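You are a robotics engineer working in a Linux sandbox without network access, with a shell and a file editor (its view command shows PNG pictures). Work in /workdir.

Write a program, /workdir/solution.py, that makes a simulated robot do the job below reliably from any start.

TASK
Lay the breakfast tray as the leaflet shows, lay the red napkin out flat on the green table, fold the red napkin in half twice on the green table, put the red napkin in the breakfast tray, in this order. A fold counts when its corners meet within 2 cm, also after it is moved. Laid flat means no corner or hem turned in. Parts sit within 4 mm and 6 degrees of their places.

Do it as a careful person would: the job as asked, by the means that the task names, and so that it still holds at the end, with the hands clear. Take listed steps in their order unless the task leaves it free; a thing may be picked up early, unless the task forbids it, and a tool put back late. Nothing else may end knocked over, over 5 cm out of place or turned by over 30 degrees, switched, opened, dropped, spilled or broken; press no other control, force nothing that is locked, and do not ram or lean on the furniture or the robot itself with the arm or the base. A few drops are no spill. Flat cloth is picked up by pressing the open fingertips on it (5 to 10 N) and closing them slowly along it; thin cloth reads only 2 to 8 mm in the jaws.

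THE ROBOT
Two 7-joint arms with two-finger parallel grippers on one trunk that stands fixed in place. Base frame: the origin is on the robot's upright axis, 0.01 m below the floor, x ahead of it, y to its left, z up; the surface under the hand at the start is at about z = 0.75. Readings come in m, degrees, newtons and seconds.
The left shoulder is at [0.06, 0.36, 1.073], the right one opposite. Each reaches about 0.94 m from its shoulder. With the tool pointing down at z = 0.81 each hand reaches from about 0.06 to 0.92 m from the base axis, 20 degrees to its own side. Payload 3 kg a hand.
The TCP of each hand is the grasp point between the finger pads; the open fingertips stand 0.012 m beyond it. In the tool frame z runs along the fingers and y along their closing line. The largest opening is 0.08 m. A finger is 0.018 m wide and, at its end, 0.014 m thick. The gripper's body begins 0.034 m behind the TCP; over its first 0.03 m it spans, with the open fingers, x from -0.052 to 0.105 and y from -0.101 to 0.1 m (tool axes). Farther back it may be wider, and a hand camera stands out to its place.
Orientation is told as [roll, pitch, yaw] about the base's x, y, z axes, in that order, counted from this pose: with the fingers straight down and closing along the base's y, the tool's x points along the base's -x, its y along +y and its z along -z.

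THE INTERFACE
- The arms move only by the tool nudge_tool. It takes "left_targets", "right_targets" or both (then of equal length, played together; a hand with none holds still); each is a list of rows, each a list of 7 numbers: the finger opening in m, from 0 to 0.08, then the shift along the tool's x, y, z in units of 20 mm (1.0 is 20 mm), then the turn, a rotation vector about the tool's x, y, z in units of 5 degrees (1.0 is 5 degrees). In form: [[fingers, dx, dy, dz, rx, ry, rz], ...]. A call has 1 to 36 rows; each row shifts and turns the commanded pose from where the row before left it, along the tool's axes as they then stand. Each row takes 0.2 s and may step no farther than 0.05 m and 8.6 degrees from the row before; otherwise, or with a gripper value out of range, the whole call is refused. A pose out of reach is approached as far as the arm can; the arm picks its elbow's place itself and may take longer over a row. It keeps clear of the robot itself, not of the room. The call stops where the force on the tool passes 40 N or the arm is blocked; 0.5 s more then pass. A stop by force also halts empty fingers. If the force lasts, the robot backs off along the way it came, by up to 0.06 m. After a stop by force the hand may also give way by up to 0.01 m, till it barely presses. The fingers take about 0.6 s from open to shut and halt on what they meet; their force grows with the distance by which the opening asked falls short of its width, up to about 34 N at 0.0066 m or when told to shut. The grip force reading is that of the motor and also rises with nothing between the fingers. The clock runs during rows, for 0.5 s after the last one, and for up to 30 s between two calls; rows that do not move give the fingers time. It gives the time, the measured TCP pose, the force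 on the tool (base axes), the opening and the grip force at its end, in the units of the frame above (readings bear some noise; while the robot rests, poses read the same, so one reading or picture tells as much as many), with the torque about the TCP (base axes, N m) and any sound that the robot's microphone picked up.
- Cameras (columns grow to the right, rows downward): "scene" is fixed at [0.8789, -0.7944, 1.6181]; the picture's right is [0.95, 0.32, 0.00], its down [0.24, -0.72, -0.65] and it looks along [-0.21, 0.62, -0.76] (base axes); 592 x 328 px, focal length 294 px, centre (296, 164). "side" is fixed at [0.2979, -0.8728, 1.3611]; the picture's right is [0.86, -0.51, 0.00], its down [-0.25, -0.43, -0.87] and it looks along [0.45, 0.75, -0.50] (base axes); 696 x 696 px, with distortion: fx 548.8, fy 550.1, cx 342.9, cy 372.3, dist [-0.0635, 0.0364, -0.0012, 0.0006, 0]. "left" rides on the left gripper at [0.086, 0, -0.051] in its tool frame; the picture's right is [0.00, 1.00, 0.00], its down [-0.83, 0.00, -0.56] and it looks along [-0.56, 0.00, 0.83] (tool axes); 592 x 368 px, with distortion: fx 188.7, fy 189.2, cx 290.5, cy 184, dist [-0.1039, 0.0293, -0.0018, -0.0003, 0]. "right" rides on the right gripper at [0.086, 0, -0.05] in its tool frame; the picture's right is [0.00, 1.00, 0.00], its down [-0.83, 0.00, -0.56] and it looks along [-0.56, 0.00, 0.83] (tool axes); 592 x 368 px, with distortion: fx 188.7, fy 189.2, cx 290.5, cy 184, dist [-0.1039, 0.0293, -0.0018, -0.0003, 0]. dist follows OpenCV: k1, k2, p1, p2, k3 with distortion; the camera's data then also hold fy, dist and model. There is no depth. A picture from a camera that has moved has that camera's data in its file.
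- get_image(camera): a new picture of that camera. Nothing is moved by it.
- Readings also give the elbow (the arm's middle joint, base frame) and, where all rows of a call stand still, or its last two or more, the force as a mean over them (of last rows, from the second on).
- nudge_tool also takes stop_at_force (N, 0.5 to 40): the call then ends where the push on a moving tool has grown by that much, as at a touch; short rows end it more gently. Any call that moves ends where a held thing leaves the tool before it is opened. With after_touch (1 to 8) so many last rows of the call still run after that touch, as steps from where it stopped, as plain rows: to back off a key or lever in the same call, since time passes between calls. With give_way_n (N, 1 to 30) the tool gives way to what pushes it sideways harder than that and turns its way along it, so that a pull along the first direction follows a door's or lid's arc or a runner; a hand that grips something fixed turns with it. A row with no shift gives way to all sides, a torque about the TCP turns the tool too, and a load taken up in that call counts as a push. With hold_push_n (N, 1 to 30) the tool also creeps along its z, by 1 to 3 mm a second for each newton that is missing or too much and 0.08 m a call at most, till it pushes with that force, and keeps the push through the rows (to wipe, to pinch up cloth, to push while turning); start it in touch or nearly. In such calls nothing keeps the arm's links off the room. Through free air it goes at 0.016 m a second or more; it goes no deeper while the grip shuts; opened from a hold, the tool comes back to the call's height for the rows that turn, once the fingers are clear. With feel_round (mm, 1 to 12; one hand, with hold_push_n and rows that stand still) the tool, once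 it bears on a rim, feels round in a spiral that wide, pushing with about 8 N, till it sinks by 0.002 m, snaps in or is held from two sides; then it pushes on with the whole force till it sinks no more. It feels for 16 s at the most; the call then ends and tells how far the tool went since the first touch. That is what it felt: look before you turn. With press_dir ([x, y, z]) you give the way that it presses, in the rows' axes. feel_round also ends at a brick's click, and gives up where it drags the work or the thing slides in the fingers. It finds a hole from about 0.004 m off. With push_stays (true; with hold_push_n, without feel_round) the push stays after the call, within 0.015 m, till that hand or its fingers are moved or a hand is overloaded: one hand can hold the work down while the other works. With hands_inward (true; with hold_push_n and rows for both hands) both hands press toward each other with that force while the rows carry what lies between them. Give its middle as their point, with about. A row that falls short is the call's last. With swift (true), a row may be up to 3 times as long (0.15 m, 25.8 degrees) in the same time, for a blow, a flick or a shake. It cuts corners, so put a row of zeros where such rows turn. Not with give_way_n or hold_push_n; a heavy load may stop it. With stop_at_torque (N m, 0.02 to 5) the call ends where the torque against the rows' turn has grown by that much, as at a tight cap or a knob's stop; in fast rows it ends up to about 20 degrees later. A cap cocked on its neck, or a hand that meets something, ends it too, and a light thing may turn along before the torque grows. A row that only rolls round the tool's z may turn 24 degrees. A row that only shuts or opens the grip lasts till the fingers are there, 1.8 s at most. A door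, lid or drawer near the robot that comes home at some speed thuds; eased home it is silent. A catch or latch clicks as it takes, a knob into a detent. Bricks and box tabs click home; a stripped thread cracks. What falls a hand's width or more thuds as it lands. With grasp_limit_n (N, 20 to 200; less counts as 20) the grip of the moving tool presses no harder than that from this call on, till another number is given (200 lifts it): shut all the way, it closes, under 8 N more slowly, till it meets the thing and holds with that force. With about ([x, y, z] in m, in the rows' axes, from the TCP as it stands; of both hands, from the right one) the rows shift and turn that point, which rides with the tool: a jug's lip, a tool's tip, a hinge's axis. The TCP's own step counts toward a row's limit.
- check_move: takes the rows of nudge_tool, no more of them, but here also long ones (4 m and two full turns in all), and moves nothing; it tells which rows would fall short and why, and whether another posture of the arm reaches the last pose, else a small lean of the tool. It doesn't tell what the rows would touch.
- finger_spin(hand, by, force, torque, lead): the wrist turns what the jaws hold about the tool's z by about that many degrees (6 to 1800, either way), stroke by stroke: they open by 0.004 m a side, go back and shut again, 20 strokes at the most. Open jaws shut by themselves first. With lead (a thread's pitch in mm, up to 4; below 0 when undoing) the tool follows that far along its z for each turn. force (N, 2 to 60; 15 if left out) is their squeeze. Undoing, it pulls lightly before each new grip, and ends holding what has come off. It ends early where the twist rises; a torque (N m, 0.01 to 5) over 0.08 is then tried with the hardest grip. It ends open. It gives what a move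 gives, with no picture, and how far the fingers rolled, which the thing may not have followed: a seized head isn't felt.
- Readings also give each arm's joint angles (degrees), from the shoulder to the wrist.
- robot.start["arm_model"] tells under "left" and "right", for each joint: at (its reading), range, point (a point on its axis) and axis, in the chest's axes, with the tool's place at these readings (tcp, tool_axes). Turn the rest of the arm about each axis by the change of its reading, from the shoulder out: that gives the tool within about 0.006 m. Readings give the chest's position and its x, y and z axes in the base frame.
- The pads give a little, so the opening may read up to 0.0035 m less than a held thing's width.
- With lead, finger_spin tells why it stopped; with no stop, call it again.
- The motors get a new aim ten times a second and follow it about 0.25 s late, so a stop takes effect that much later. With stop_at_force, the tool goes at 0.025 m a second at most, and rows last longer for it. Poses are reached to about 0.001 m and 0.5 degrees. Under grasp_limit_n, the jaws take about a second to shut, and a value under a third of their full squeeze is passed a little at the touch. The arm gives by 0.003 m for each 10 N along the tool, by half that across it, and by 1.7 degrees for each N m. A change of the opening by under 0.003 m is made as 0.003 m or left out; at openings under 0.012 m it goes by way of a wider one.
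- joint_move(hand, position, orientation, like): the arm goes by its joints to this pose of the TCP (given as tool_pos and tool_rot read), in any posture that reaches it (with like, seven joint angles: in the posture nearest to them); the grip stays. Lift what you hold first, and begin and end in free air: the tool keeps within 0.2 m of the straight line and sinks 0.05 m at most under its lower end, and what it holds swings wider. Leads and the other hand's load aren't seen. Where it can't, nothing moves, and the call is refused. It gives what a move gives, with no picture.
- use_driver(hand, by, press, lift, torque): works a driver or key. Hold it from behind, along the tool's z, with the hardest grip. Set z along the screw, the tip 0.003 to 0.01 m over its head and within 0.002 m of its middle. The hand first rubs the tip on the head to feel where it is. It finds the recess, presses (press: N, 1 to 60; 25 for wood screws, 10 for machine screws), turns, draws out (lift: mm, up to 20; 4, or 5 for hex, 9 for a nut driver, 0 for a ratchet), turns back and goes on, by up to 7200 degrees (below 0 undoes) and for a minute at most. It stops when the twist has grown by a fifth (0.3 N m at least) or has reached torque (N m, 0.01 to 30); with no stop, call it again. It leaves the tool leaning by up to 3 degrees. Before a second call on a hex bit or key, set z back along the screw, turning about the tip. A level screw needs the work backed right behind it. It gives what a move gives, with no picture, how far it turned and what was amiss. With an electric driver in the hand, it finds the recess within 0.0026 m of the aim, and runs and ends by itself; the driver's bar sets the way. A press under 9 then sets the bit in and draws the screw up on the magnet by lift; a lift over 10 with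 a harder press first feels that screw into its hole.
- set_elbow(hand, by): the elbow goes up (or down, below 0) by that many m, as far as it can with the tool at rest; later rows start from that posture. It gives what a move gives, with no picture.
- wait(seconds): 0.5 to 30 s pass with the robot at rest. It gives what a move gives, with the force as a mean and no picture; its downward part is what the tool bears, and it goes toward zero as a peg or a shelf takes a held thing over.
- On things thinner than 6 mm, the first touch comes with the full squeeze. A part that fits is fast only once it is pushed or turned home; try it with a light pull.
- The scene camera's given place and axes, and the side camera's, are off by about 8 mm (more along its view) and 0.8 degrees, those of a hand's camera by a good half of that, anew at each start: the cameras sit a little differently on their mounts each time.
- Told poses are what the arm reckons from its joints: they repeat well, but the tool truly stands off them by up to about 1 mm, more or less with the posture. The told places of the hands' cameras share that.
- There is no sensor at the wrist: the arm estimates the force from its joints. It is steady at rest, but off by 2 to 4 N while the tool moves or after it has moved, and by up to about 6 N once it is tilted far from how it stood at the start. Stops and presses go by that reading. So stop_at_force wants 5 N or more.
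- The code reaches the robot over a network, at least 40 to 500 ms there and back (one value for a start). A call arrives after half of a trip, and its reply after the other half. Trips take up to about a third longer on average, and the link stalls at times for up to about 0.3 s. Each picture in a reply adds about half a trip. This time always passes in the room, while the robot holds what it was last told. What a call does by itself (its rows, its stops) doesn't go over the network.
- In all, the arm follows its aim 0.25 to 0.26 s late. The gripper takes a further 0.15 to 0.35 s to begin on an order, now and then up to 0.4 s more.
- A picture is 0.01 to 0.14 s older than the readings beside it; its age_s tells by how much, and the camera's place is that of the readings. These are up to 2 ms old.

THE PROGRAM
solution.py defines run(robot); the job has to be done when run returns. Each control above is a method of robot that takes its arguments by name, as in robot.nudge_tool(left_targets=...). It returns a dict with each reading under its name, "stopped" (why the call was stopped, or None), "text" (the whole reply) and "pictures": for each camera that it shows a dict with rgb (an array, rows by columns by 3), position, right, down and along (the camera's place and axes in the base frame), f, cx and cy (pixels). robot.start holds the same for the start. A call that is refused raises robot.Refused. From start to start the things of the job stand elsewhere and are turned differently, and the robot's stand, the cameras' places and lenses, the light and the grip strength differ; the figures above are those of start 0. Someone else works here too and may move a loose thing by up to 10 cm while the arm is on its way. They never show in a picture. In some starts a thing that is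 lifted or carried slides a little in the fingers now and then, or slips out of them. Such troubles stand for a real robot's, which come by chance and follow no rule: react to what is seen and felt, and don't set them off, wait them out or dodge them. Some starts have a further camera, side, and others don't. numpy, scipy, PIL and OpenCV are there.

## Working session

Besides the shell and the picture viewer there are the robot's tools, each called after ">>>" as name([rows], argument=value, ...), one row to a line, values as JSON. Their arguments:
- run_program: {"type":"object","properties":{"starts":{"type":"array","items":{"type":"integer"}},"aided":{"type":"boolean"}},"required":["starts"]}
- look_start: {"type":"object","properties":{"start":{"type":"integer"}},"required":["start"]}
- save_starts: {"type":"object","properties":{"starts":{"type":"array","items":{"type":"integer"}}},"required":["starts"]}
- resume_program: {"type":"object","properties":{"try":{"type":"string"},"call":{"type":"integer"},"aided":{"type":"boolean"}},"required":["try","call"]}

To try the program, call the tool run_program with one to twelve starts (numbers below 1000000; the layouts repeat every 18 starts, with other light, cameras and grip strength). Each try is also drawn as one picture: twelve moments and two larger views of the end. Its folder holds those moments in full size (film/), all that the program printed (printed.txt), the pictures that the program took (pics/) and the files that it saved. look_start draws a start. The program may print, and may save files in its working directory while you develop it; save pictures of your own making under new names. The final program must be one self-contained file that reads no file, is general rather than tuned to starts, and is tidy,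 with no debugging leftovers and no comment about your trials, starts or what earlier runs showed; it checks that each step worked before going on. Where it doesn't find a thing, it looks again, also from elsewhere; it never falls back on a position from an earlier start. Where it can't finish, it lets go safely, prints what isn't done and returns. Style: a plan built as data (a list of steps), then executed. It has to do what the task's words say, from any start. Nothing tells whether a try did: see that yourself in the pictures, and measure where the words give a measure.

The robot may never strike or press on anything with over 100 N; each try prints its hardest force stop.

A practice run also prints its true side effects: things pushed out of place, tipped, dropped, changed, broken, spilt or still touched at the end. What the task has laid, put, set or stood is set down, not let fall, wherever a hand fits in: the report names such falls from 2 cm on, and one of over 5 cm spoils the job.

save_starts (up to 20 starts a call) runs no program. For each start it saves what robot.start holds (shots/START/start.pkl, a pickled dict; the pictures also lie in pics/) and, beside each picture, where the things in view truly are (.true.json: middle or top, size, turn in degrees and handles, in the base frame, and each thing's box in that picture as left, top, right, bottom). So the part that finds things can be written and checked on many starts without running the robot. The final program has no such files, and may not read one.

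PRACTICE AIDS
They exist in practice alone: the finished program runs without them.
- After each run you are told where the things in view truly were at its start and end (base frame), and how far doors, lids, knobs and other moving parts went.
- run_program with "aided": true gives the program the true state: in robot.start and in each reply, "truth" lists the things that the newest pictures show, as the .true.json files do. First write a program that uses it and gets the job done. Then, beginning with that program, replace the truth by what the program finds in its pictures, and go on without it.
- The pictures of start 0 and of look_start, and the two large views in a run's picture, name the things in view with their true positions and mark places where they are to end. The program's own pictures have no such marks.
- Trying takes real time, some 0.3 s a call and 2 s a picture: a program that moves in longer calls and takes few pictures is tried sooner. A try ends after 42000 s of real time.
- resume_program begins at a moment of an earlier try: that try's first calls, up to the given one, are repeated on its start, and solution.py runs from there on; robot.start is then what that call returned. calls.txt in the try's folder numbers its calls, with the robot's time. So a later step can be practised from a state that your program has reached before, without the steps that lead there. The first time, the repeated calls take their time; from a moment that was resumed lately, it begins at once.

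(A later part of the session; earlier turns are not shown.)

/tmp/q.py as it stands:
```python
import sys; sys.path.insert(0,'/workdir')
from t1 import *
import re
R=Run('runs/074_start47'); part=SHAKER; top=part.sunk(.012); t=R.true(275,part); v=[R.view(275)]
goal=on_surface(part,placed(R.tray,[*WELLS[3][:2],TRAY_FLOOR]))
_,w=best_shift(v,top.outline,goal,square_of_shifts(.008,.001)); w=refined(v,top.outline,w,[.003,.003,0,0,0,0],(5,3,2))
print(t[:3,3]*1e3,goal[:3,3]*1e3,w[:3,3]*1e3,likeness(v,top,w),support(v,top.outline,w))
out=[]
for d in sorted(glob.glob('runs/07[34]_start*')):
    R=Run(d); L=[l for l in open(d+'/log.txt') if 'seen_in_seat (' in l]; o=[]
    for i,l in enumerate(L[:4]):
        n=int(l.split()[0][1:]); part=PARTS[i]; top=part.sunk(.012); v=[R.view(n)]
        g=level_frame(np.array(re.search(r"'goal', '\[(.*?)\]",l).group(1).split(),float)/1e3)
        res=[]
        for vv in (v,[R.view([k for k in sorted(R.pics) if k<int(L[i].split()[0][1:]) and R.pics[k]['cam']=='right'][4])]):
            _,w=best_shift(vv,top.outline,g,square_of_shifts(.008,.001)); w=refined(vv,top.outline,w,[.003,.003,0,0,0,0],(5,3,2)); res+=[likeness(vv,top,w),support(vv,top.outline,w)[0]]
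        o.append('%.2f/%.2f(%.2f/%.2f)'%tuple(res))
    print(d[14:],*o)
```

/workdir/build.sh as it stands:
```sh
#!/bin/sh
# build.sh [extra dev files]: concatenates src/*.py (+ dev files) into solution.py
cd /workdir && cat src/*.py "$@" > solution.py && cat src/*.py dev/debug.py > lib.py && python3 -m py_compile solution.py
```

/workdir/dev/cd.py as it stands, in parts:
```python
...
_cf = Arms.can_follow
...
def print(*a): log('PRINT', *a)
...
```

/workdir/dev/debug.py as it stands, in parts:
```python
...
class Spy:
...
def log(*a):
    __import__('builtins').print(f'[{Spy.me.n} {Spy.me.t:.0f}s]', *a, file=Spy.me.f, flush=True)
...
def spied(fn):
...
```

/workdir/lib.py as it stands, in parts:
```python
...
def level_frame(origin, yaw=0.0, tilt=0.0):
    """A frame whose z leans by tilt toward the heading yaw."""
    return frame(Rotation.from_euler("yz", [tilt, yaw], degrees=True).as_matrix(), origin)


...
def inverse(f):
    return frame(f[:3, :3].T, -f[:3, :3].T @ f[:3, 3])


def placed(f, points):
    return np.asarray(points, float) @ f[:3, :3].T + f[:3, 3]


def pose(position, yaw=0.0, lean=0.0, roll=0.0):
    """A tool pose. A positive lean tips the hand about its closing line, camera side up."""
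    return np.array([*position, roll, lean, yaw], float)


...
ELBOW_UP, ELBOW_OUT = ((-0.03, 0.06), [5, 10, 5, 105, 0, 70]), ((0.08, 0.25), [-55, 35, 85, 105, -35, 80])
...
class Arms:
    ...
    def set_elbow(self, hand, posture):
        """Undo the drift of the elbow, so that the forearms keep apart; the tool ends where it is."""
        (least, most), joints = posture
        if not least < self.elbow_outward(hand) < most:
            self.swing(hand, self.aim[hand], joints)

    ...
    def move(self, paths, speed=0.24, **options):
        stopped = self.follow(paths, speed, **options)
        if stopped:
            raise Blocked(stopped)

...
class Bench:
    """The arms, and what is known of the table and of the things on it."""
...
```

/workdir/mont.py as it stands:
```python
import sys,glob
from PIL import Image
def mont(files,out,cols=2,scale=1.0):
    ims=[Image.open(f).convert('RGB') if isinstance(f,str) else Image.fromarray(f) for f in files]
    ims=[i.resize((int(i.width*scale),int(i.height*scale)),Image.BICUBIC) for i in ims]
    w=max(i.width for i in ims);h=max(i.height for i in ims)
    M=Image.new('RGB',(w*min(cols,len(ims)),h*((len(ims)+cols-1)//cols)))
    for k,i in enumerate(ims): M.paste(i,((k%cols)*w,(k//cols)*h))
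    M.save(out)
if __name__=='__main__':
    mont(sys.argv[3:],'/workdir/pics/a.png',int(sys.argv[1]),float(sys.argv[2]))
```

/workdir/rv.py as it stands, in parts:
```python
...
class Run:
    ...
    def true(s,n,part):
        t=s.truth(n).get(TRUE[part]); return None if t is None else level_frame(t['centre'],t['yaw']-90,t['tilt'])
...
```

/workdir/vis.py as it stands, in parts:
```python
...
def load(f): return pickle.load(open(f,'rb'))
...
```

```bash
cd /workdir && cat src/60_bench.py; cat dev/debug.py dev/cd.py
```

```text
# ---------------------------------------------------------------- the workplace

TALL, LOW, HEAP = 0.28, 0.02, 0.07
OVER_THINGS = 0.13
STANDPOINTS = [[(0.0, 0.0, 0.34), (0.09, 0.08, 0.34)],
               [(-0.06, -0.08, 0.3), (0.12, 0.0, 0.24)],
               [(-0.05, 0.14, 0.24), (0.12, 0.15, 0.24), (0.0, -0.12, 0.34)]]


class Bench:
    """The arms, and what is known of the table and of the things on it."""

    def __init__(self, robot):
        self.robot, self.arms = robot, Arms(robot)
        self.table = self.table_half = self.tray = self.chart = self.heights = None
        self.views, self.parts, self.laid, self.tried = [], {}, set(), []
        self.napkin, self.creases, self.last_held, self.outcomes = None, np.zeros(2), [], []

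    @property
    def top(self):
        return self.table[2, 3]

    def get_bearings(self):
        """Find the table and the tray, and calibrate the hands' cameras."""
        arms = self.arms
        if min(arms.gap.values()) < OPEN:
            arms.jaws(dict.fromkeys(HANDS, OPEN))
        first = [arms.look(hand) for hand in HANDS]
        scene = View(self.robot.get_image(camera="scene")["pictures"]["scene"])
        self.table, self.table_half = find_table(first + [scene], 0.75)
        views = self.look_from_above()
        for pair in zip(first, views):
            calibrate_on_pads(pair)
        self.table, self.table_half = find_table(views, self.top)
        tray = find_tray(views, Chart(views, self.table, self.table_half - 0.02, 0.003))
        views += self.look_at_tray(tray)
        self.tray = calibrate_on_tray(views, tray)
        if support(views[2:], tray_outline, self.tray)[0] < 0.3:
            raise Setback("the tray could not be measured")
        self.table, self.table_half = find_table(views[:2], self.tray[2, 3])
        self.map_table(views[:2])

    def look_from_above(self, ahead=0.0, aside=0.0, height=0.34):
        x, y = min(self.table[0, 3] - 0.08, 0.56) + ahead, self.table[1, 3] + 0.02 + aside
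        self.arms.raise_elbows()
        self.travel({hand: pose([x - (hand == "right") * max(ahead, 0), y + 0.24 * SIDE[hand], self.top + height],
                                0, 20) for hand in HANDS})
        return [self.arms.look(hand) for hand in HANDS]

    def look_around(self, standpoints):
        return [view for standpoint in standpoints for view in self.look_from_above(*standpoint)]

    def look_at_tray(self, tray):
        views = []
        for point, yaw, lean in (([0.05, 0, 0.15], 0, 15), ([0.06, 0.05, 0.13], 60, 0)):
            self.arms.go("right", pose(placed(tray, point), bearing(tray[:, 0]) + yaw, lean))
            views.append(self.arms.look("right"))
        return views

    def survey(self, standpoints):
        """Look over the whole table, measure the tray and chart what stands where."""
        views = self.look_around(standpoints)
        if support(views, tray_border, self.tray)[0] < 0.4:
            tray = find_tray(views, Chart(views, self.table, self.table_half - 0.02, 0.003))
            tray[2, 3] = self.top
            self.note_tray(tray)
        close = self.look_at_tray(self.tray)
        for view, part in product(close, self.laid):
            view.ignore(placed(self.parts[part], part.skin))
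        _, tray = best_shift(close, tray_outline, self.tray, square_of_shifts(0.006, 0.001))
        self.note_tray(refined(close, tray_outline, tray, [0.003, 0.003, 0, 0, 0, 1], (4, 2)))
        self.map_table(views)

    def follow_tray(self, views):
        """Measure the tray anew by what shows of its border, in case it was nudged."""
        turned = [self.tray @ level_frame([0, 0, 0], turn) for turn in range(-9, 10, 3)]
        score, tray = max((best_shift(views, tray_border, tray, square_of_shifts(0.045, 0.003)) for tray in turned),
                          key=lambda result: result[0])
        if score < 0.25:
            raise Setback("the tray is not in view")
        self.note_tray(refined(views, tray_border, tray, [0.005, 0.005, 0, 0, 0, 2], (4, 2)))
        self.map_table(self.views)

    def note_tray(self, tray):
        for part in self.laid:
            self.parts[part] = tray @ inverse(self.tray) @ self.parts[part]
        self.tray = tray

    def map_table(self, views):
        """Chart the table: how high the tray, the leaflet and other things stand on it."""
        self.views = views
        self.chart = chart = Chart(views, self.table, self.table_half - 0.012, 0.003)
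        in_tray = placed(inverse(self.tray), chart.points)[..., :2]
        self.on_tray = (abs(in_tray) < TRAY_HALF + 0.004).all(-1)
        hollow = (abs(in_tray - TRAY_BED[:2]) < TRAY_BED_HALF).all(-1)
        hollow |= np.any([norm(in_tray - well[:2]) < 0.004 for well in WELLS], axis=0)
        self.ground = np.select([hollow, self.on_tray], [TRAY_FLOOR, TRAY_TOP])
        others = ndimage.binary_fill_holes(~chart.bare & ~chart.cloth & ~self.on_tray) & ~chart.cloth
        self.tall = others & (chart.distance_to(chart.opened(others, 0.05)) < 0.025)
        leaning = np.minimum(LOW + 3.2 * chart.cell * np.cumsum(self.tall, axis=0), TALL)
        low = chart.opened(others & chart.covered & (chart.distance_to(chart.cloth) > 0.025), 0.006)
        self.fixed = np.select([self.tall, low], [leaning, LOW], self.ground)
        self.note_heights()

    def note_heights(self, without=None):
        """Make the maps of what a hand must stay above: with a narrow and with a wide berth."""
        heights = self.fixed.astype(np.float32)
        for part, where in sorted(self.parts.items(), key=lambda item: item[0] is not without):
            skin = placed(where, part.skin)
            apart = norm((self.chart.points - where[:3, 3])[..., :2]) - norm((skin - where[:3, 3])[:, :2]).max()
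            if part is not without:
                heights[apart < 0] = skin[:, 2].max() - self.top
            elif skin[:, 2].min() < self.top + 0.003:
                heights[(apart < 0.03) & ~self.tall & ~self.on_tray] = 0
        self.heights = [cv2.dilate(heights, cv2.getStructuringElement(cv2.MORPH_ELLIPSE, (n, n))) for n in (3, 7, 13)]

    def clearance(self, points, berth=0):
        return (points[..., 2] - self.top - self.chart.read(self.heights[berth], points)).min()

    def room(self, hand, p):
        """By how much the pose is within reach, and the hand and its wrist clear of things and of the wall behind."""
        body = np.vstack([placed(tool_frame(p), HAND_BODY), placed(self.arms.wrist_frame(hand, p), UNDER_WRIST)])
        return min(self.arms.ease(hand, p), self.clearance(body, 1) - 0.008, self.before_wall(body).min())

    def before_wall(self, points):
        return self.table_half[0] - 0.005 - (points - self.table[:3, 3]) @ self.table[:3, 0]

    def within_edges(self, points):
        return (self.table_half - abs(placed(inverse(self.table), points)[..., :2])).min(axis=-1)

    def reaching(self, hand, point, yaw):
        """The pose at this point with the fingers down, or leaning no more than it takes to have room there."""
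        upright, outward = pose(point, yaw), self.arms.outward(hand, point)
        if self.room(hand, upright) > 0.004:
            return upright
        poses = [pose(point, yaw, lean) for lean in sorted(range(-18, 25, 3), key=abs)]
        if point[2] > self.top + 0.09 and norm(outward) > 0.5:
            poses += [tipped(upright, outward, tilt) for tilt in range(3, 61, 3)]
        return max(poses, key=lambda p: min(self.room(hand, p), 0.006))

    def times_tried(self, p):
        """How often fingers have stood about like this of late, to no avail."""
        return sum(norm(q[:2] - p[:2]) < 0.025 and abs(wrapped(q[5] - p[5], 0, 180)) < 25 for q in self.tried)

    def aloft(self, hand, p, height):
        """The pose raised to at least this height, and moved in or out as far as the arm needs there."""
        up, outward = at_height(p, max(p[2], self.top + height)), np.r_[unit(self.arms.outward(hand, p)), 0, 0, 0]
        return max((up + by * outward for by in (0, 0.02, -0.02, 0.04, -0.04)),
                   key=lambda q: min(self.arms.ease(hand, q), 0.005))

    def route(self, hand, goal, height):
        """Up, across and down to the goal, in a bow toward the robot if something tall is in the way."""
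        start, goal = self.arms.aim[hand], self.arms.unwound(hand, goal)
        up, over = (self.aloft(hand, p, height) for p in (start, goal))
        for bow in (0.0, 0.06, 0.12, 0.2):
            back = np.r_[-bow * self.table[:3, 0], 0, 0, 0]
            way = [up, 0.8 * up + 0.2 * over + back, 0.2 * up + 0.8 * over + back, over]
            passed = np.vstack([np.linspace(a, b, 8)[1:] for a, b in zip(way, way[1:])])[2:-3]
            if self.heights is None or min(self.clearance(placed(tool_frame(p), HAND_BODY), 1) for p in passed) > 0:
                break
        return way + [goal]

    def travel(self, goals, height=OVER_THINGS, speed=0.24):
        self.arms.move({hand: self.route(hand, goal, height) for hand, goal in goals.items()}, speed)

    def untangle(self):
        """Bring the hands apart and up, and the arms into a plain posture. A wrist bent backward rises only outstretched."""
        arms = self.arms
        arms.raise_elbows()
        apart = np.r_[0.025 * unit(arms.aim["left"][:2] - arms.aim["right"][:2]), 0, 0, 0, 0]
        arms.follow({hand: [arms.aim[hand] + side * apart] for hand, side in SIDE.items()}, 0.05)
        for hand in HANDS:
            up = self.aloft(hand, pose(arms.aim[hand][:3], arms.aim[hand][5]), 0.34)
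            if arms.state[hand + "_joint angles"][5] < 0:
                up = tipped(up, arms.outward(hand, up), 55)
            arms.follow({hand: [up]}, 0.1)
            if arms.aim[hand][2] > self.top + 0.3:
                arms.swing(hand, self.reaching(hand, up[:3], MIDDLE_YAW[hand]), ELBOW_UP[1])

    def parked(self, hand):
        return pose([0.36, min(0.54 * SIDE[hand], max(self.table[1, 3] + 0.6, 0.36)), self.top + 0.34])

    def send(self, hand, goal, **options):
        """Bring one hand to the goal and the other one out of its way."""
        idle = other(hand)
        if norm(self.arms.aim[idle][:2] - goal[:2]) < 0.3:
            self.travel({idle: self.parked(idle)})
        self.travel({hand: goal, idle: self.parked(idle)}, **options)



# ======== development only ========
import pickle, time, traceback
np.set_printoptions(precision=4, suppress=True, linewidth=200)
TRUE = dict(zip(PARTS, ['blue juice glass', 'white egg cup', 'small honey jar', 'salt shaker', 'white egg']))
JOINTS = []
class Spy:
    me = None
    def __init__(s, robot):
        s.r = robot; s.start = robot.start; s.Refused = robot.Refused; s.n = 0; s.t = 0; s.truth = {}; Spy.me = s; s.last = None; s.pics = {}; s.f = open('log.txt', 'w'); s.t0 = time.time()
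    def __getattr__(s, name):
        def call(**kw):
            r = getattr(s.r, name)(**kw); s.n += 1
            if 'time_s' in r: s.t = r['time_s']; s.last = r; JOINTS.append((s.n, {k: r[k] for k in r if k.endswith(('angles', 'elbow', 'tool_pos', 'tool_rot', '_force', 'gap'))}))
            for t in r.get('truth') or []: s.truth[t['name'] + ('_top' if 'top' in t else '')] = t
            ex = [l for l in r['text'].split('\n') if not l.startswith(('left_', 'right_', 'chest', 'time_s', 'left joints', 'right joints', 'taken', 'stops so far', 'hardest press')) and 'as much as was asked' not in l]
            if ex and name != 'check_move': log('  !', name, str(ex)[:260])
            if name == 'check_move': s.checked = r['text']
            if name == 'get_image':
                c = kw['camera']; s.pics[s.n] = dict({k: v for k, v in r['pictures'][c].items() if k != 'rgb'}, cam=c, truth=dict(s.truth), read={k: v for k, v in (s.last or {}).items() if k not in ('text', 'truth', 'pictures')})
            return r
        return call
def log(*a):
    __import__('builtins').print(f'[{Spy.me.n} {Spy.me.t:.0f}s]', *a, file=Spy.me.f, flush=True)
def true_frame(part):
    t = Spy.me.truth.get(TRUE[part])
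    return None if t is None else level_frame(t['centre'], t['yaw'] - 90, t['tilt'])
def fr(f): return None if f is None else f'{(f[:3, 3] * 1e3).round(1)} tilt {angle_between(f[:3, 2], UP):.1f}@{bearing(f[:, 2]):.0f}'
def trace(name, after=None, before=None, owner=None):
    fn = getattr(owner, name) if owner else globals()[name]
    def w(*a, **k):
        if before: log(name, '>', before(*a, **k))
        try: r = fn(*a, **k)
        except Setback as e:
            if not getattr(e, 'seen', 0): log('SETBACK in', name, e); e.seen = 1
            raise
        if after: log(name, after(r, *a, **k))
        return r
    setattr(owner, name, w) if owner else globals().__setitem__(name, w)
def true_held(b, hand, part):
    t = true_frame(part)
    return None if t is None else inverse(tool_frame(b.arms.measured(hand))) @ t
trace('locate', lambda r, b, p: (p.name, [q.name[:5] for q in b.parts], fr(b.parts[p]), fr(true_frame(p))))
trace('uncover', lambda r, b, p: p.name)
trace('make_room', lambda r, b, p: p.name)
trace('plan_transfer', lambda r, b, p, g: r and (r.hand, round(float(r.cost), 1), r.take.round(3).tolist(), r.give.round(3).tolist(), 'direct' if r.goal is g else 'relay'))
trace('pick_up', lambda r, b, h, p, t: (fr(r), fr(true_held(b, h, p)), b.arms.opening(h)))
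trace('check_hold', lambda r, b, h, p, held, v: ('same' if r is held else 'SLID ' + fr(r), fr(true_held(b, h, p)), b.arms.opening(h)))
trace('touch', lambda r, a, h, g, *x: (r, ((a.measured(h) - g)[:3] * 1e3).round(1).tolist(), a.force(h).tolist()), owner=Arms)
trace('seen_in_seat', lambda r, b, p, pl, h: ('goal', fr(seat(b, p, pl)), 'seen', fr(r), 'true', fr(true_frame(p))))
trace('lay_part')
BENCH = []
_init = Bench.__init__
def _keep(self, robot): _init(self, robot); BENCH.append(self)
Bench.__init__ = _keep
def spied(fn):
    def run(robot):
        spy = Spy(robot)
        try: fn(spy)
        except Exception as e: type(e).__name__ == 'TimeUp' or log(traceback.format_exc()) or __import__('builtins').print(traceback.format_exc()[-200:])
        finally:
            b = BENCH[-1]
            log('END real', round(time.time() - spy.t0))
            pickle.dump(dict(joints=JOINTS, pics=spy.pics, mount={h: (m.told, m.error) for h, m in b.arms.mount.items()}, table=b.table, half=b.table_half, tray=b.tray), open('data.pkl', 'wb'))
    return run
import os
def tp(b, x, y, z=0.0): return placed(b.table, [x, y, z])
def intab(b, p): return (placed(inverse(b.table), p) * 1e3).round().astype(int).tolist()
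def own(): return np.array(Spy.me.truth['red napkin']['own_corners'])
def face(): o = own(); return '+' if np.cross(o[1] - o[0], o[2] - o[1])[2] > 0 else '-'
def nap(b):
    t = Spy.me.truth.get('red napkin')
    return t and (intab(b, t['own_corners']), t['lies_open'], round((t['top_z'] - b.top) * 1e3))
def gaps(b): return [round(b.arms.opening(h) * 1e3, 1) for h in HANDS]
def hands(b): return [(h[0], intab(b, b.arms.measured(h)[:3]), round(b.arms.opening(h) * 1e3, 1), b.arms.force(h).round().tolist()) for h in HANDS]
def snap(b, cam='scene'):
    b.robot.get_image(camera=cam); log('snap', nap(b), hands(b))
_sheet = Sheet.__init__
def _sheet2(self, b, views, *a):
    _sheet(self, b, views, *a)
    c = self.chart; im = c.rgb.astype(np.uint8).copy()
    def cell(p): return tuple(int(q) for q in np.round(c.cells(p))[::-1])
    for p in self.edge[::3]: cv2.circle(im, cell(p), 0, (255, 255, 0), -1)
    for q in self.corners: cv2.circle(im, cell(q.point), 5 + int(6 * q.squareness), (0, 255, 255), 1)
    if 'red napkin' in Spy.me.truth:
        for p, col in zip(own(), [(255, 255, 255), (0, 0, 255), (0, 0, 0), (255, 0, 255)]): cv2.circle(im, cell(p), 3, col, -1)
    b.pic = (im, cell, Spy.me.n); save_top(b)
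    q = self.quadrangle(0); log('sheet', (q.sides * 1e3).round().astype(int), round(q.stray * 1e3), nap(b))
def save_top(b):
    im = b.pic[0][15:325, 30:][::-1, ::-1].copy()
    cv2.putText(im, f'{b.pic[2]}', (44, 34), 0, 0.6, (255, 255, 255), 1)
    cv2.imwrite(f'top_{b.pic[2]:04d}.png', im[..., ::-1])
Sheet.__init__ = _sheet2
def restored(robot, src):
    b = Bench(robot); D = pickle.load(open(f'/workdir/runs/{src}/data.pkl', 'rb'))
    for h in HANDS: b.arms.mount[h].error = D['mount'][h][1]
    b.table, b.table_half, b.tray = D['table'], D['half'], D['tray']
    return b
def rel():
    if 'red napkin' not in Spy.me.truth: return None
    o = own(); return (norm(o[:, None] - o) * 1e3).round().astype(int)[np.triu_indices(4, 1)].tolist()
def inlift(l):
    if 'red napkin' not in Spy.me.truth: return None
    return (placed(inverse(level_frame([*l.place[:2], l.bench.top], l.place[3])), own()) * 1e3).round().astype(int).tolist()
def shot(b, cam):
    im = np.array(b.robot.get_image(camera=cam)['pictures'][cam]['rgb'], np.uint8)
    im = cv2.resize(im, (500, 500))[120:420, 100:460] if cam == 'side' else im[20:320, 110:470] if cam == 'scene' else cv2.resize(im[:340, 86:494], (360, 300))
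    cv2.imwrite(f'shot_{Spy.me.n:04d}.png', im[..., ::-1])
def swivel(b):
    out = []
    for h in HANDS:
        s = b.arms.shoulder[h]; d = b.arms.measured(h)[:3] - s
        out.append(int(SIDE[h] * (np.array(b.arms.state[h + '_elbow']) - s) @ heading(bearing(d) + 90) * 100))
    return out
_take = Lift.take
def _take2(l, *a, **k):
    b = l.bench; n0 = len(b.tried)
    ok = False
    try: _take(l, *a, **k); ok = True
    finally:
        for h, p in l.pinches.items():
            miss = not ok and any(q is p.pose for q in b.tried[n0:])
            log('PINCH', h[0], 'gap', p.gap, 'MISS' if miss else round(b.arms.opening(h) * 1e3, 1), intab(b, p.pose[:3])[:2], 'yaw', round(p.pose[5]), 'lean', round(p.pose[4]), 'sw', swivel(b)[h == 'right'])
            if hasattr(b, 'pic'): cv2.line(b.pic[0], *[b.pic[1](p.pose[:3] + k * p.gap / 2 * heading(p.pose[5] + 90)) for k in (1, -1)], (0, 0, 0) if miss else (255, 255, 255), 2)
        if hasattr(b, 'pic'): save_top(b)
Lift.take = _take2
trace('stretch', lambda r, l: round(l.span(), 3), owner=Lift)
trace('lay', lambda r, l, lane, d, *a: (intab(l.bench, lane[:3])[:2], round(lane[3]), 'run%d' % round(1e3 * (d.run - d.length)), gaps(l.bench), inlift(l)), owner=Lift)
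trace('let_go_of_hem', lambda r, l, *a: inlift(l), owner=Lift)
trace('push_over', lambda r, l: inlift(l), owner=Lift)
_cf = Arms.can_follow
def _cf2(a, paths):
    r = _cf(a, paths)
    if not r: log('CANNOT', getattr(Spy.me, 'checked', '')[:330].replace('\n', ' '))
    return r
Arms.can_follow = _cf2
trace('packet_frame', lambda r, b, s: ('PACKET', rel()))
trace('free_hands')
def print(*a): log('PRINT', *a)
def retrace():
    PLAN[:] = [s._replace(action=globals().get(s.action.__name__, s.action)) for s in PLAN]
def closeup(b, h, pt, yaw, z=.05):
    b.arms.gap[h] = OPEN
    b.travel({h: pose(at_height(pt, b.top + z) + .02 * heading(yaw), yaw)}, .08); shot(b, h)
class TimeUp(Exception): pass
def time_limit(seconds):
    look = globals()['look_at_napkin']
    def limited(b):
        s = look(b)
        if Spy.me.t > seconds or os.path.exists('/workdir/dev/STOP'): raise TimeUp
        return s
    globals()['look_at_napkin'] = limited
def inframe(f): return (placed(inverse(f), own()) * 1e3).round().astype(int).tolist()
```

```bash
cd /workdir && cat dev/e15.py q.py ex.sh sm.py; grep -n "HAND_BODY\|FOREARM\|UNDER_WRIST\|FINGERTIP =\|OPEN" src/20_shapes.py src/40_world.py | head -20; python3 - <<'E'
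import json,glob,numpy as np
out=[]
for f in sorted(glob.glob('shots/*/pics/*scene.true.json')):
    t=json.load(open(f))
    t=t if isinstance(t,list) else t.get('things',t)
    for o in t:
        if 'green table' in o.get('name',''):
            p=o.get('top') or o.get('middle'); a=o.get('turn') or o.get('turned') or o.get('yaw') or 0
            out.append((int(f.split('/')[1]),p[0],p[1],a,o.get('size')))
out.sort()
print(len(out)); print(out[:3])
print(sorted(round(o[1]-.35,3) for o in out))
print([(o[0],round(o[1]-.35,2),round(o[2],2),o[3]) for o in out])
E
```

```text
import json
def variant():
    q = json.load(open('/workdir/dev/queue.json')); json.dump(q[1:], open('/workdir/dev/queue.json', 'w')); log('VARIANT', q[0]); return q[0]
def zoom(b, cam='right', box=np.s_[90:340, 140:440]):
    im = np.array(b.robot.get_image(camera=cam)['pictures'][cam]['rgb'], np.float32)[box]
    im = 255 * np.clip(im / np.percentile(im, 99), 0, 1) ** .7
    cv2.imwrite(f'shot_{Spy.me.n:04d}.png', cv2.resize(im, (360, 300), interpolation=cv2.INTER_CUBIC).clip(0, 255).astype(np.uint8)[..., ::-1])
def carry(b, V):
    a = b.arms; R = 'right'
    waiting = by_the_bed(b, -TRAY_HALF[1] - 0.04 - PACKET_REACH, -0.01); entered = by_the_bed(b, -0.01, -0.01)
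    def note(tag, pic=True):
        pic and zoom(b); c = np.array(inframe(waiting)); log('T1', tag, c[0], (c[1:] - c[0]).tolist(), max(rel()), gaps(b)[1], round(float(a.measured(R)[2] - b.top) * 1e3, 1))
    sheet = Sheet(b, look_down(b, waiting)); note('start', 0)
    way = bearing(entered[:, 0]); tip = sheet.edge[(sheet.edge @ heading(way)).argmax()]
    g = V['gap']; site = at_height(tip - V.get('in', g / 2 - .002) * heading(way) + V.get('lat', 0) * heading(way + 90), b.top + FINGERTIP)
    l = Lift(b, {R: Pinch(pose(site, way + V.get('yaw', 90)), g, V.get('still', 1))}, way)
    l.get_ready(ELBOW_OUT); l.approach()
    for kind, *x in V['legs']:
        if kind == 'p': l.slide_fingers({R: x[0]}, x[1], 7, hold_push_n=V.get('push', 5), grasp_limit_n=SQUEEZE)
        if kind == 'f': l.slide_fingers({R: x[0]}, x[1], 0, grasp_limit_n=SQUEEZE)
        if kind == 'r': l.rise(x[0], .02); continue
        note(kind)
    l.rise(.008, .02)
    end = np.r_[placed(entered, [PACKET_REACH - norm((tip - l.place[:3])[:2]), 0, 0])[:2], TRAY_FLOOR + V.get('low', .03), way, 0]; left = norm((end - l.place)[:2]); H = V.get('H', .065)
    l.lead(behind(l.place, 0, 0.04), behind(end, 0.8 * left, H), speed=.05); note('up')
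    l.lead(behind(end, 0.45 * left, H), behind(end, 0.15 * left, 0.045), end, speed=.05); note('in', 0)
    if V.get('yaw', 90) == 90: l.push_over()
    else: a.jaws({R: g}, 4); l.rise()
    note('off', 0)
    sheet = Sheet(b, look_down(b, by_the_bed(b))); zoom(b, box=np.s_[20:300, 130:466])
    b.creases = way + np.array([45., -45]); packet = packet_frame(b, sheet); goal = by_the_bed(b, turn=45)
    slide_packet(b, packet, packet @ level_frame([0, 0, 0], 0.7 * bearing((goal @ inverse(packet))[:, 0])), goal); note('end', 0)
def run(robot):
    P = variant(); b = restored(robot, P.get('src', '110_start57'))
    t = Spy.me.truth.get('breakfast tray')
    b.room = lambda h, p: .01; b.tray = pickle.load(open(f"/workdir/runs/{P.get('tray', '092_start57')}/data.pkl", 'rb'))['tray']
    carry(b, P)
run = spied(run)
"""q.py 'python list of variants' -> dev/queue.json"""
import json,sys
N=None
def P(n=7): return [n,N,N,0]
def C(n,g,g2=None): return [n,g,g if g2 is None else g2,0]
json.dump(eval(sys.argv[1]),open('/workdir/dev/queue.json','w'))
#!/bin/sh
for r in "$@"; do grep -hE "VARIANT|\] [FT][0-9]|Error|Setback|passed its|leant" runs/${r}_*/log.txt | sed 's/^\[[0-9]* [0-9]*s\] //; s/,//g' | cut -c1-150; done
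"""sm.py cols scale GLOB..: montage of the shots of these runs"""
import sys,glob,numpy as np
from PIL import Image
from mont import mont
mont([np.array(Image.open(f)) for r in sys.argv[3:] for f in sorted(glob.glob(f'runs/{r}*/shot_*.png'))],'pics/a.png',int(sys.argv[1]),float(sys.argv[2]))
src/20_shapes.py:9:OPEN = 0.08
src/20_shapes.py:14:HAND_BODY = np.vstack([box((-0.019, 0.019), (-0.104, 0.104), (-0.06, -0.034), 0.016),
src/20_shapes.py:21:FOREARM = np.vstack([[0, 0, 0], [-0.088, -0.04, 0], box((-0.36, -0.14), (-0.078, 0), (0, 0), 0.05)[::2]])
src/20_shapes.py:22:FOREARM_RADIUS = 0.045
src/20_shapes.py:23:UNDER_WRIST = box((-0.18, -0.02), (-0.13, 0.055), (-0.045, -0.045), 0.06)[::2]
20
[(0, 0.765, 0.029, -89.0, [0.96, 0.68]), (1, 0.661, -0.168, -78.0, [0.96, 0.68]), (2, 0.727, 0.054, -80.0, [0.96, 0.68])]
[0.213, 0.25, 0.257, 0.265, 0.298, 0.299, 0.308, 0.311, 0.311, 0.316, 0.354, 0.372, 0.377, 0.378, 0.394, 0.407, 0.415, 0.415, 0.415, 0.427]
[(0, 0.42, 0.03, -89.0), (1, 0.31, -0.17, -78.0), (2, 0.38, 0.05, -80.0), (3, 0.25, -0.06, -87.0), (4, 0.39, -0.03, -96.0), (5, 0.32, -0.15, -101.0), (6, 0.35, -0.14, -100.0), (7, 0.31, -0.13, -88.0), (8, 0.3, -0.12, -95.0), (9, 0.3, -0.06, -86.0), (10, 0.21, -0.14, -91.0), (11, 0.38, -0.08, -84.0), (12, 0.27, -0.04, -86.0), (13, 0.37, 0.07, -85.0), (14, 0.43, -0.07, -88.0), (15, 0.42, -0.1, -96.0), (16, 0.26, -0.26, -95.0), (17, 0.41, 0.07, -81.0), (18, 0.42, 0.03, -89.0), (19, 0.31, -0.17, -78.0)]
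```

```bash
cd /workdir
sed -n 1,30p src/20_shapes.py; sed -n 1,110p src/40_world.py; python3 - <<'E'
import pickle,glob,numpy as np
from lib import *
for f in sorted(glob.glob('runs/117_*/data.pkl')+glob.glob('runs/092_*/data.pkl')):
    D=pickle.load(open(f,'rb')); t=list(D['pics'].values())[-1]['truth']['green table_top']
    T=level_frame(t['top'],t['yaw']+90)
    e=[placed(inverse(T),placed(D['table'],[-D['half'][0],y,0]))[[0,2]]*1e3 for y in (-.1,.25)]
    print(f[5:16],t['size'],(e[0]+[t['size'][1]*500,0]).round(1),(e[1]+[t['size'][1]*500,0]).round(1), placed(T,[-.34,.08,0]).round(2), t['yaw']+90)
E
```

```text
# ---------------------------------------------------------------- shapes of the things

# An outline is what edges a shape shows to an eye: points, tangents (the inside lies to their
# left) and for each the change of colour on the way out; a cue of zeros stands for any change.
Outline = namedtuple("Outline", "points tangents cues")
ANY_CHANGE, BRIGHTER, GREENER = (0.0, 0.0, 0.0), (0.33, 0.33, 0.33), (-0.62, 1.0, 0.0)

FINGERTIP, PALM = 0.012, 0.0325
OPEN = 0.08
PAD_EDGES = 0.001 * np.array([
    [[9.3, 49.1, 9.2], [9.3, 38.8, 9.0]], [[9.2, 49.2, -6.0], [9.2, 49.4, 8.9]],
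    [[-8.9, 40.0, -5.5], [-8.9, 49.3, -5.5]], [[-8.0, 40.1, 0.7], [-9.0, 40.0, -5.7]],
    [[-5.9, 39.8, 11.3], [-7.8, 39.8, 7.6]]])
HAND_BODY = np.vstack([box((-0.019, 0.019), (-0.104, 0.104), (-0.06, -0.034), 0.016),
                       box((-0.032, 0.032), (-0.104, 0.104), (-0.11, -0.07), 0.03),
                       box((-0.052, -0.03), (-0.02, 0.02), (-0.083, -0.043), 0.016),
                       box((0.06, 0.108), (-0.02, 0.02), (-0.085, -0.046), 0.016),
                       box((-0.02, 0.02), (-0.088, 0.088), (-0.16, -0.13)),
                       box((-0.05, 0.05), (-0.06, 0.06), (-0.26, -0.14), 0.045)])
# The left forearm's core and wrist's underside, in a level frame at the top of the hand, x away from the shoulder.
FOREARM = np.vstack([[0, 0, 0], [-0.088, -0.04, 0], box((-0.36, -0.14), (-0.078, 0), (0, 0), 0.05)[::2]])
FOREARM_RADIUS = 0.045
UNDER_WRIST = box((-0.18, -0.02), (-0.13, 0.055), (-0.045, -0.045), 0.06)[::2]
LINE_OF_SIGHT = np.linspace([0.08, 0, -0.045], [0.03, 0, 0.0], 8)

TRAY_HALF = np.array([0.158, 0.124])
TRAY_TOP, TRAY_FLOOR = 0.018, 0.006
TRAY_BED, TRAY_BED_HALF = np.array([-0.034, 0.0, TRAY_FLOOR]), 0.118
WELLS = [(0.121, 0.080, 0.0265), (0.121, 0.020, 0.0215), (0.121, -0.036, 0.0225), (0.121, -0.088, 0.0175)]

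# ---------------------------------------------------------------- finding things

class Chart:
    """A level grid of cells with, for each colour, the number of views that show it there."""

    def __init__(self, views, where, half, cell):
        self.frame, self.half, self.cell = where, np.asarray(half, float), cell
        cells = np.indices(np.round(2 * self.half / cell).astype(int) + 1)
        self.points = self.point(np.moveaxis(cells, 0, -1))
        colours = [view.colours(self.points) for view in views]
        self.count = {name: np.sum([c[name] for c in colours], axis=0, dtype=np.int16) for name in colours[0]}
        self.bare = self.count["green"] > 0
        self.covered = ~self.bare & (self.count["seen"] > 0)
        nearest = np.argmin([np.where(c["seen"], norm(self.points - view.eye), np.inf)
                             for c, view in zip(colours, views)], axis=0)
        self.closest = {name: np.choose(nearest, [c[name] for c in colours]) for name in colours[0]}
        self.rgb = np.choose(nearest[..., None], [sample(view.rgb, view.project(self.points)) for view in views])
        self.cloth = self.covered & (2 * self.count["red"] > self.count["seen"])

    def point(self, cells):
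        flat = np.asarray(cells, float) * self.cell - self.half
        return placed(self.frame, np.concatenate([flat, np.zeros_like(flat[..., :1])], -1))

    def cells(self, points):
        return (placed(inverse(self.frame), points)[..., :2] + self.half) / self.cell

    def read(self, layer, points, outside=0):
        cells = np.round(self.cells(points)).astype(int)
        inside = np.clip(cells, 0, np.array(layer.shape) - 1)
        return np.where((inside == cells).all(-1), layer[inside[..., 0], inside[..., 1]], outside)

    def distance_to(self, mask):
        return ndimage.distance_transform_edt(~mask) * self.cell if mask.any() else np.ones(mask.shape)

    def depth_in(self, mask):
        """How far each cell lies inside the mask; below zero, outside."""
        return self.distance_to(~mask) - self.distance_to(mask)

    def opened(self, mask, radius):
        """The mask without whatever is narrower than twice the radius."""
        return mask & (self.distance_to(self.distance_to(~mask) > radius) <= radius + self.cell)

    def rectangle(self, mask):
        """The smallest rectangle round the mask: its frame, x along the short side, and half sizes."""
        corners = self.point(cv2.boxPoints(cv2.minAreaRect(np.argwhere(mask).astype(np.float32))))
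        short, long = sorted(np.diff(corners[:3], axis=0), key=norm)
        return level_frame(corners.mean(axis=0), wrapped(bearing(short), 0, 180)), norm([short, long]) / 2


def patches(mask):
    """The connected patches of a mask, the largest first."""
    labels, _ = ndimage.label(mask)
    sizes = np.bincount(labels.ravel())[1:]
    return [labels == k + 1 for k in np.argsort(-sizes)[:24]]


def square_of_shifts(reach, step):
    ticks = np.arange(-reach, reach + step / 2, step)
    return np.array(list(product(ticks, ticks, [0.0])))


def best_shift(views, shape, where, shifts):
    scores = support(views, shape, where, shifts)
    return scores.max(), shifted(where, np.r_[shifts[scores.argmax()], 0, 0, 0])


MOUNT_SPREAD = [0.006] * 3 + [0.5] * 3


def pad_term(view, error):
    return view, pad_outline, lambda x: inverse(view.mount.told @ shifted(np.eye(4), error(x)))


def calibrate_on_pads(views):
    """Find how far a hand's camera sits off its told place from where it shows the open fingers."""
    mount, outline = views[0].mount, pad_outline(None)
    errors = box(*[(-0.016, 0.016)] * 3, 0.0013)
    back = inverse(mount.told)
    pixels, out = views[0].trace(placed(back, outline.points) - errors[:, None], outline.tangents @ back[:3, :3].T)
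    light = np.log(np.max([view.rgb.mean(axis=2) for view in views], axis=0) + 10)
    contrast = np.minimum(sample(light, pixels + 2.5 * out) - sample(light, pixels - 2.5 * out), 0.5)
    rough = np.r_[errors[contrast.mean(axis=1).argmax()], 0, 0, 0]
    mount.error = rough + fit([pad_term(view, lambda x: rough + x) for view in views], MOUNT_SPREAD, (4, 2))
    for view in views:
        view.settle()


def calibrate_on_tray(views, tray):
    """Refine both cameras' mounts and the tray's frame together; gives the latter."""
    mounts = list({id(view.mount): view.mount for view in views}.values())
    terms = []
    for view in views:
        def error(x, mount=view.mount):
            return mount.error + x[6:].reshape(-1, 6)[mounts.index(mount)]

        def to_camera(x, view=view, error=error):
            return inverse(view.told @ shifted(np.eye(4), error(x))) @ shifted(tray, x)

        terms += [pad_term(view, error), (view, tray_outline, to_camera)]
    found = fit(terms, [0.01, 0.01, 0.01, 0, 0, 2] + MOUNT_SPREAD * len(mounts), (5, 2.5))
    for mount, change in zip(mounts, found[6:].reshape(-1, 6)):
        mount.error = mount.error + change
    for view in views:
        view.settle()
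    return shifted(tray, found)


def find_table(views, height):
    """The green table's frame and half sizes."""
    chart = Chart(views, level_frame([0.7, 0, height]), (0.7, 1.0), 0.005)
092_start54 [0.96, 0.68] [-10.6  -0.2] [-8.7 -0.2] [0.42 0.1  0.75] 1.0
092_start55 [0.96, 0.68] [-10.7  -0.7] [-6.5 -0.7] [ 0.31 -0.16  0.74] 12.0
092_start57 [0.96, 0.68] [-11.4  -0.7] [-10.1  -0.7] [ 0.36 -0.1   0.74] 3.0
092_start61 [0.96, 0.68] [-9.5  0.2] [-10.2   0.2] [ 0.32 -0.06  0.74] 2.0
092_start64 [0.96, 0.68] [-11.8   0.6] [-8.3  0.6] [ 0.48 -0.01  0.74] -1.0
092_start66 [0.96, 0.68] [-10.9   0.2] [-7.6  0.2] [0.27 0.01 0.74] 4.0
092_start68 [0.96, 0.68] [-12.2   0.4] [-8.4  0.4] [ 0.43 -0.    0.74] 2.0
092_start69 [0.96, 0.68] [-9.8 -0.2] [-10.9  -0.2] [0.29 0.03 0.75] -6.0
092_start70 [0.96, 0.68] [-12.5  -0. ] [-11.8  -0. ] [ 0.28 -0.15  0.73] -5.0
092_start71 [0.96, 0.68] [-12.    0.8] [-8.7  0.8] [0.41 0.09 0.75] 9.0
117_start56 [0.96, 0.68] [-13.3   0. ] [-10.4   0. ] [0.38 0.07 0.73] 10.0
117_start58 [0.96, 0.68] [-11.7   0.2] [-10.8   0.2] [0.41 0.09 0.73] -6.0
117_start59 [0.96, 0.68] [-12.   -0.4] [-10.1  -0.4] [ 0.35 -0.    0.73] -11.0
117_start60 [0.96, 0.68] [-9.3  0.3] [-10.3   0.3] [ 0.38 -0.    0.73] -10.0
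117_start62 [0.96, 0.68] [-11.7  -0.3] [-10.9  -0.3] [ 0.32 -0.01  0.74] -5.0
117_start63 [0.96, 0.68] [-9.5 -0.1] [-10.4  -0.1] [ 0.3  -0.    0.75] 4.0
117_start65 [0.96, 0.68] [-9.6 -0.8] [-10.8  -0.8] [0.27 0.05 0.74] 6.0
117_start67 [0.96, 0.68] [-11.4  -1.1] [-7.2 -1.1] [0.38 0.12 0.73] 5.0
117_start87 [0.96, 0.68] [-10.    0.3] [-11.8   0.3] [0.29 0.03 0.75] -6.0
117_start88 [0.96, 0.68] [-9.5  0.1] [-9.8  0.1] [ 0.28 -0.15  0.73] -5.0
```

View /workdir/start0/pics/000_scene.png

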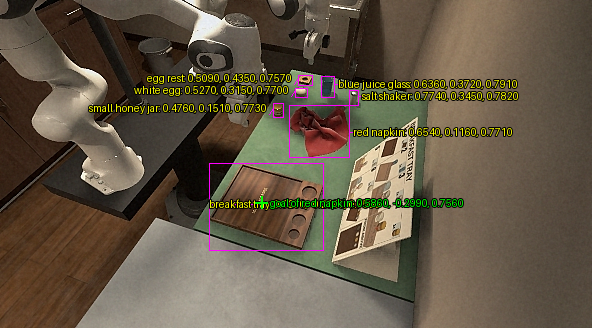

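```bash
cd /workdir && cat > dev/e17.py <<'E'
def run(robot):
    b = Bench(robot); a = b.arms
    pickle.dump(robot.start['arm_model'], open('/workdir/arm_model.pkl', 'wb'))
    a.move({'left': [pose([.4, .1, .95], 0)], 'right': [pose([.4, -.54, 1.05], 0)]})
    a.set_elbow('left', ELBOW_UP)
    for y in (0.0, .08):
      for z in (.62, .66, .68, .70, .72, .74, .78, .85, .95):
        last = None
        for x in np.arange(.30, .0, -.01):
            ok = _cf(a, {'left': [pose([.35, y, z], 180 - 360), pose([x, y, z], -180)]})
            if not ok: t = Spy.me.checked; t = t[t.index('(') + 8:].split(';'); t = t[0][-42:] + '/' + t[2][:8]; break
        log('K', y, z, round(x, 2), '' if ok else t)
run = spied(run)
E
./build.sh dev/debug.py dev/cd.py dev/e17.py; ls shots/10/pics shots/16/pics; python3 - <<'E'
from PIL import Image
import numpy as np,glob
from mont import mont
mont([np.array(Image.open(glob.glob(f'shots/{s}/pics/*scene.png')[0]).convert('RGB').resize((592,328))) for s in (10,3,12,16)],'pics/a.png',2,1.0)
E
```

```text
shots/10/pics:
000_left.json
000_left.png
000_left.true.json
000_right.json
000_right.png
000_right.true.json
000_scene.json
000_scene.png
000_scene.true.json
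000_side.json
000_side.png
000_side.true.json

shots/16/pics:
000_left.json
000_left.png
000_left.true.json
000_right.json
000_right.png
000_right.true.json
000_scene.json
000_scene.png
000_scene.true.json
000_side.json
000_side.png
000_side.true.json
```

>>> run_program(starts=[65], aided=true)

```text
start 65: the program ran to its end; ended at 154 s after 330 calls; force stops 0; side effects: none; picture: runs/120_start65/film.png
truly, at the start (base frame, m): blue juice glass middle [0.69, 0.158, 0.777], turned 138.0 degrees; white egg cup middle [0.7, 0.368, 0.762], turned 107.0 degrees; small honey jar middle [0.317, 0.18, 0.759], turned 57.0 degrees; salt shaker middle [0.509, 0.31, 0.768], turned 9.0 degrees; white egg middle [0.595, 0.274, 0.756], turned -123.0 degrees; red napkin middle [0.553, 0.045, 0.756], its own corners [[0.477, 0.12, 0.748], [0.458, 0.016, 0.739], [0.521, -0.022, 0.757], [0.635, 0.11, 0.736]], 26% lying open; green table top [0.617, 0.005, 0.736], turned -84.0 degrees; breakfast tray top [0.471, -0.339, 0.742], turned -84.0 degrees; breakfast tray leaflet middle [0.846, -0.22, 0.868], turned -89.0 degrees; egg rest middle [0.323, 0.384, 0.743], turned -84.0 degrees; breakfast tray middle [0.505, -0.335, 0.745], turned -84.0 degrees
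truly, at the end (base frame, m): blue juice glass middle [0.69, 0.158, 0.777], turned 138.0 degrees; white egg cup middle [0.7, 0.368, 0.762], turned 107.0 degrees; small honey jar middle [0.317, 0.18, 0.759], turned 57.0 degrees; salt shaker middle [0.509, 0.31, 0.768], turned 9.0 degrees; white egg middle [0.595, 0.274, 0.756], turned -123.0 degrees; red napkin middle [0.553, 0.045, 0.756], its own corners [[0.477, 0.12, 0.748], [0.458, 0.016, 0.739], [0.521, -0.022, 0.757], [0.635, 0.11, 0.736]], 26% lying open; green table top [0.617, 0.005, 0.736], turned -84.0 degrees; breakfast tray top [0.471, -0.339, 0.742], turned -84.0 degrees; egg rest middle [0.323, 0.384, 0.743], turned -84.0 degrees; breakfast tray middle [0.505, -0.335, 0.745], turned -84.0 degrees
```

```bash
cd /workdir && grep "\] K\|Error" runs/120*/log.txt | cut -c1-120; python3 -c "
import pickle;m=pickle.load(open('arm_model.pkl','rb'));print(m['left']);print(m['right'])"
```

```text
[14 5s] K 0.0 0.62 0.21  the arm would meet the robot's body/ no clea
[24 5s] K 0.0 0.66 0.21  the arm would meet the robot's body/ no clea
[34 5s] K 0.0 0.68 0.21  the arm would meet the robot's body/ no clea
[48 5s] K 0.0 0.7 0.17  the arm would meet the robot's body/ no clea
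[62 5s] K 0.0 0.72 0.17  the arm would meet the robot's body/ no clea
[77 5s] K 0.0 0.74 0.16  the arm would meet the robot's body/ no clea
[107 5s] K 0.0 0.78 0.01 
[137 5s] K 0.0 0.85 0.01 
[167 5s] K 0.0 0.95 0.01 
[177 5s] K 0.08 0.62 0.21  the arm would meet the robot's body/ no clea
[187 5s] K 0.08 0.66 0.21  the arm would meet the robot's body/ no clea
[197 5s] K 0.08 0.68 0.21  the arm would meet the robot's body/ no clea
[211 5s] K 0.08 0.7 0.17  the arm would meet the robot's body/ no clea
[225 5s] K 0.08 0.72 0.17  the arm would meet the robot's body/ no clea
[240 5s] K 0.08 0.74 0.16  the arm would meet the robot's body/ no clea
[270 5s] K 0.08 0.78 0.01 
[300 5s] K 0.08 0.85 0.01 
[330 5s] K 0.08 0.95 0.01 
{'at': [0.17, -10.97, 3.98, 141.44, 1.0, 49.52, 3.43], 'range': [[-164.0, 164.0], [-99.0, 99.0], [-164.0, 164.0], [6.0, 174.0], [-164.0, 164.0], [-33.0, 179.0], [-209.0, 119.0]], 'point': [[0.06, 0.36, 0.0], [0.06, 0.36, 0.0], [-0.0002, 0.3602, 0.3102], [0.0806, 0.3542, 0.3259], [0.4255, 0.3321, 0.1393], [0.4255, 0.3321, 0.1393], [0.5134, 0.3268, 0.0323]], 'axis': [[0.0, 0.0, -1.0], [0.003, 1.0, 0.0], [0.1904, -0.0006, -0.9817], [0.0711, 0.9974, 0.0132], [-0.7592, 0.0455, 0.6493], [0.0598, 0.9982, -0.0001], [0.0002, 0.0001, 1.0]], 'slides': [False, False, False, False, False, False, False], 'tcp': [0.5133, 0.3268, -0.0677], 'tool_axes': [[-1.0, -0.0001, 0.0002], [-0.0001, 1.0, -0.0001], [-0.0002, -0.0001, -1.0]]}
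{'at': [9.5, 4.14, 4.64, 118.01, -0.39, 57.86, 14.32], 'range': [[-164.0, 164.0], [-99.0, 99.0], [-164.0, 164.0], [6.0, 174.0], [-164.0, 164.0], [-33.0, 179.0], [-209.0, 119.0]], 'point': [[0.06, -0.36, 0.0], [0.06, -0.36, 0.0], [0.0825, -0.3562, 0.3152], [0.1623, -0.3361, 0.3092], [0.52, -0.2452, 0.1748], [0.52, -0.2452, 0.1748], [0.6052, -0.2234, 0.0678]], 'axis': [[0.0, 0.0, 1.0], [-0.1651, 0.9863, 0.0], [0.0712, 0.0119, 0.9974], [-0.2442, 0.9697, 0.0058], [0.8204, 0.2098, -0.532], [-0.2477, 0.9688, 0.0], [0.0001, 0.0001, -1.0]], 'slides': [False, False, False, False, False, False, False], 'tcp': [0.6053, -0.2234, -0.0322], 'tool_axes': [[-1.0, -0.0004, -0.0001], [-0.0004, 1.0, 0.0001], [0.0001, 0.0001, -1.0]]}
```

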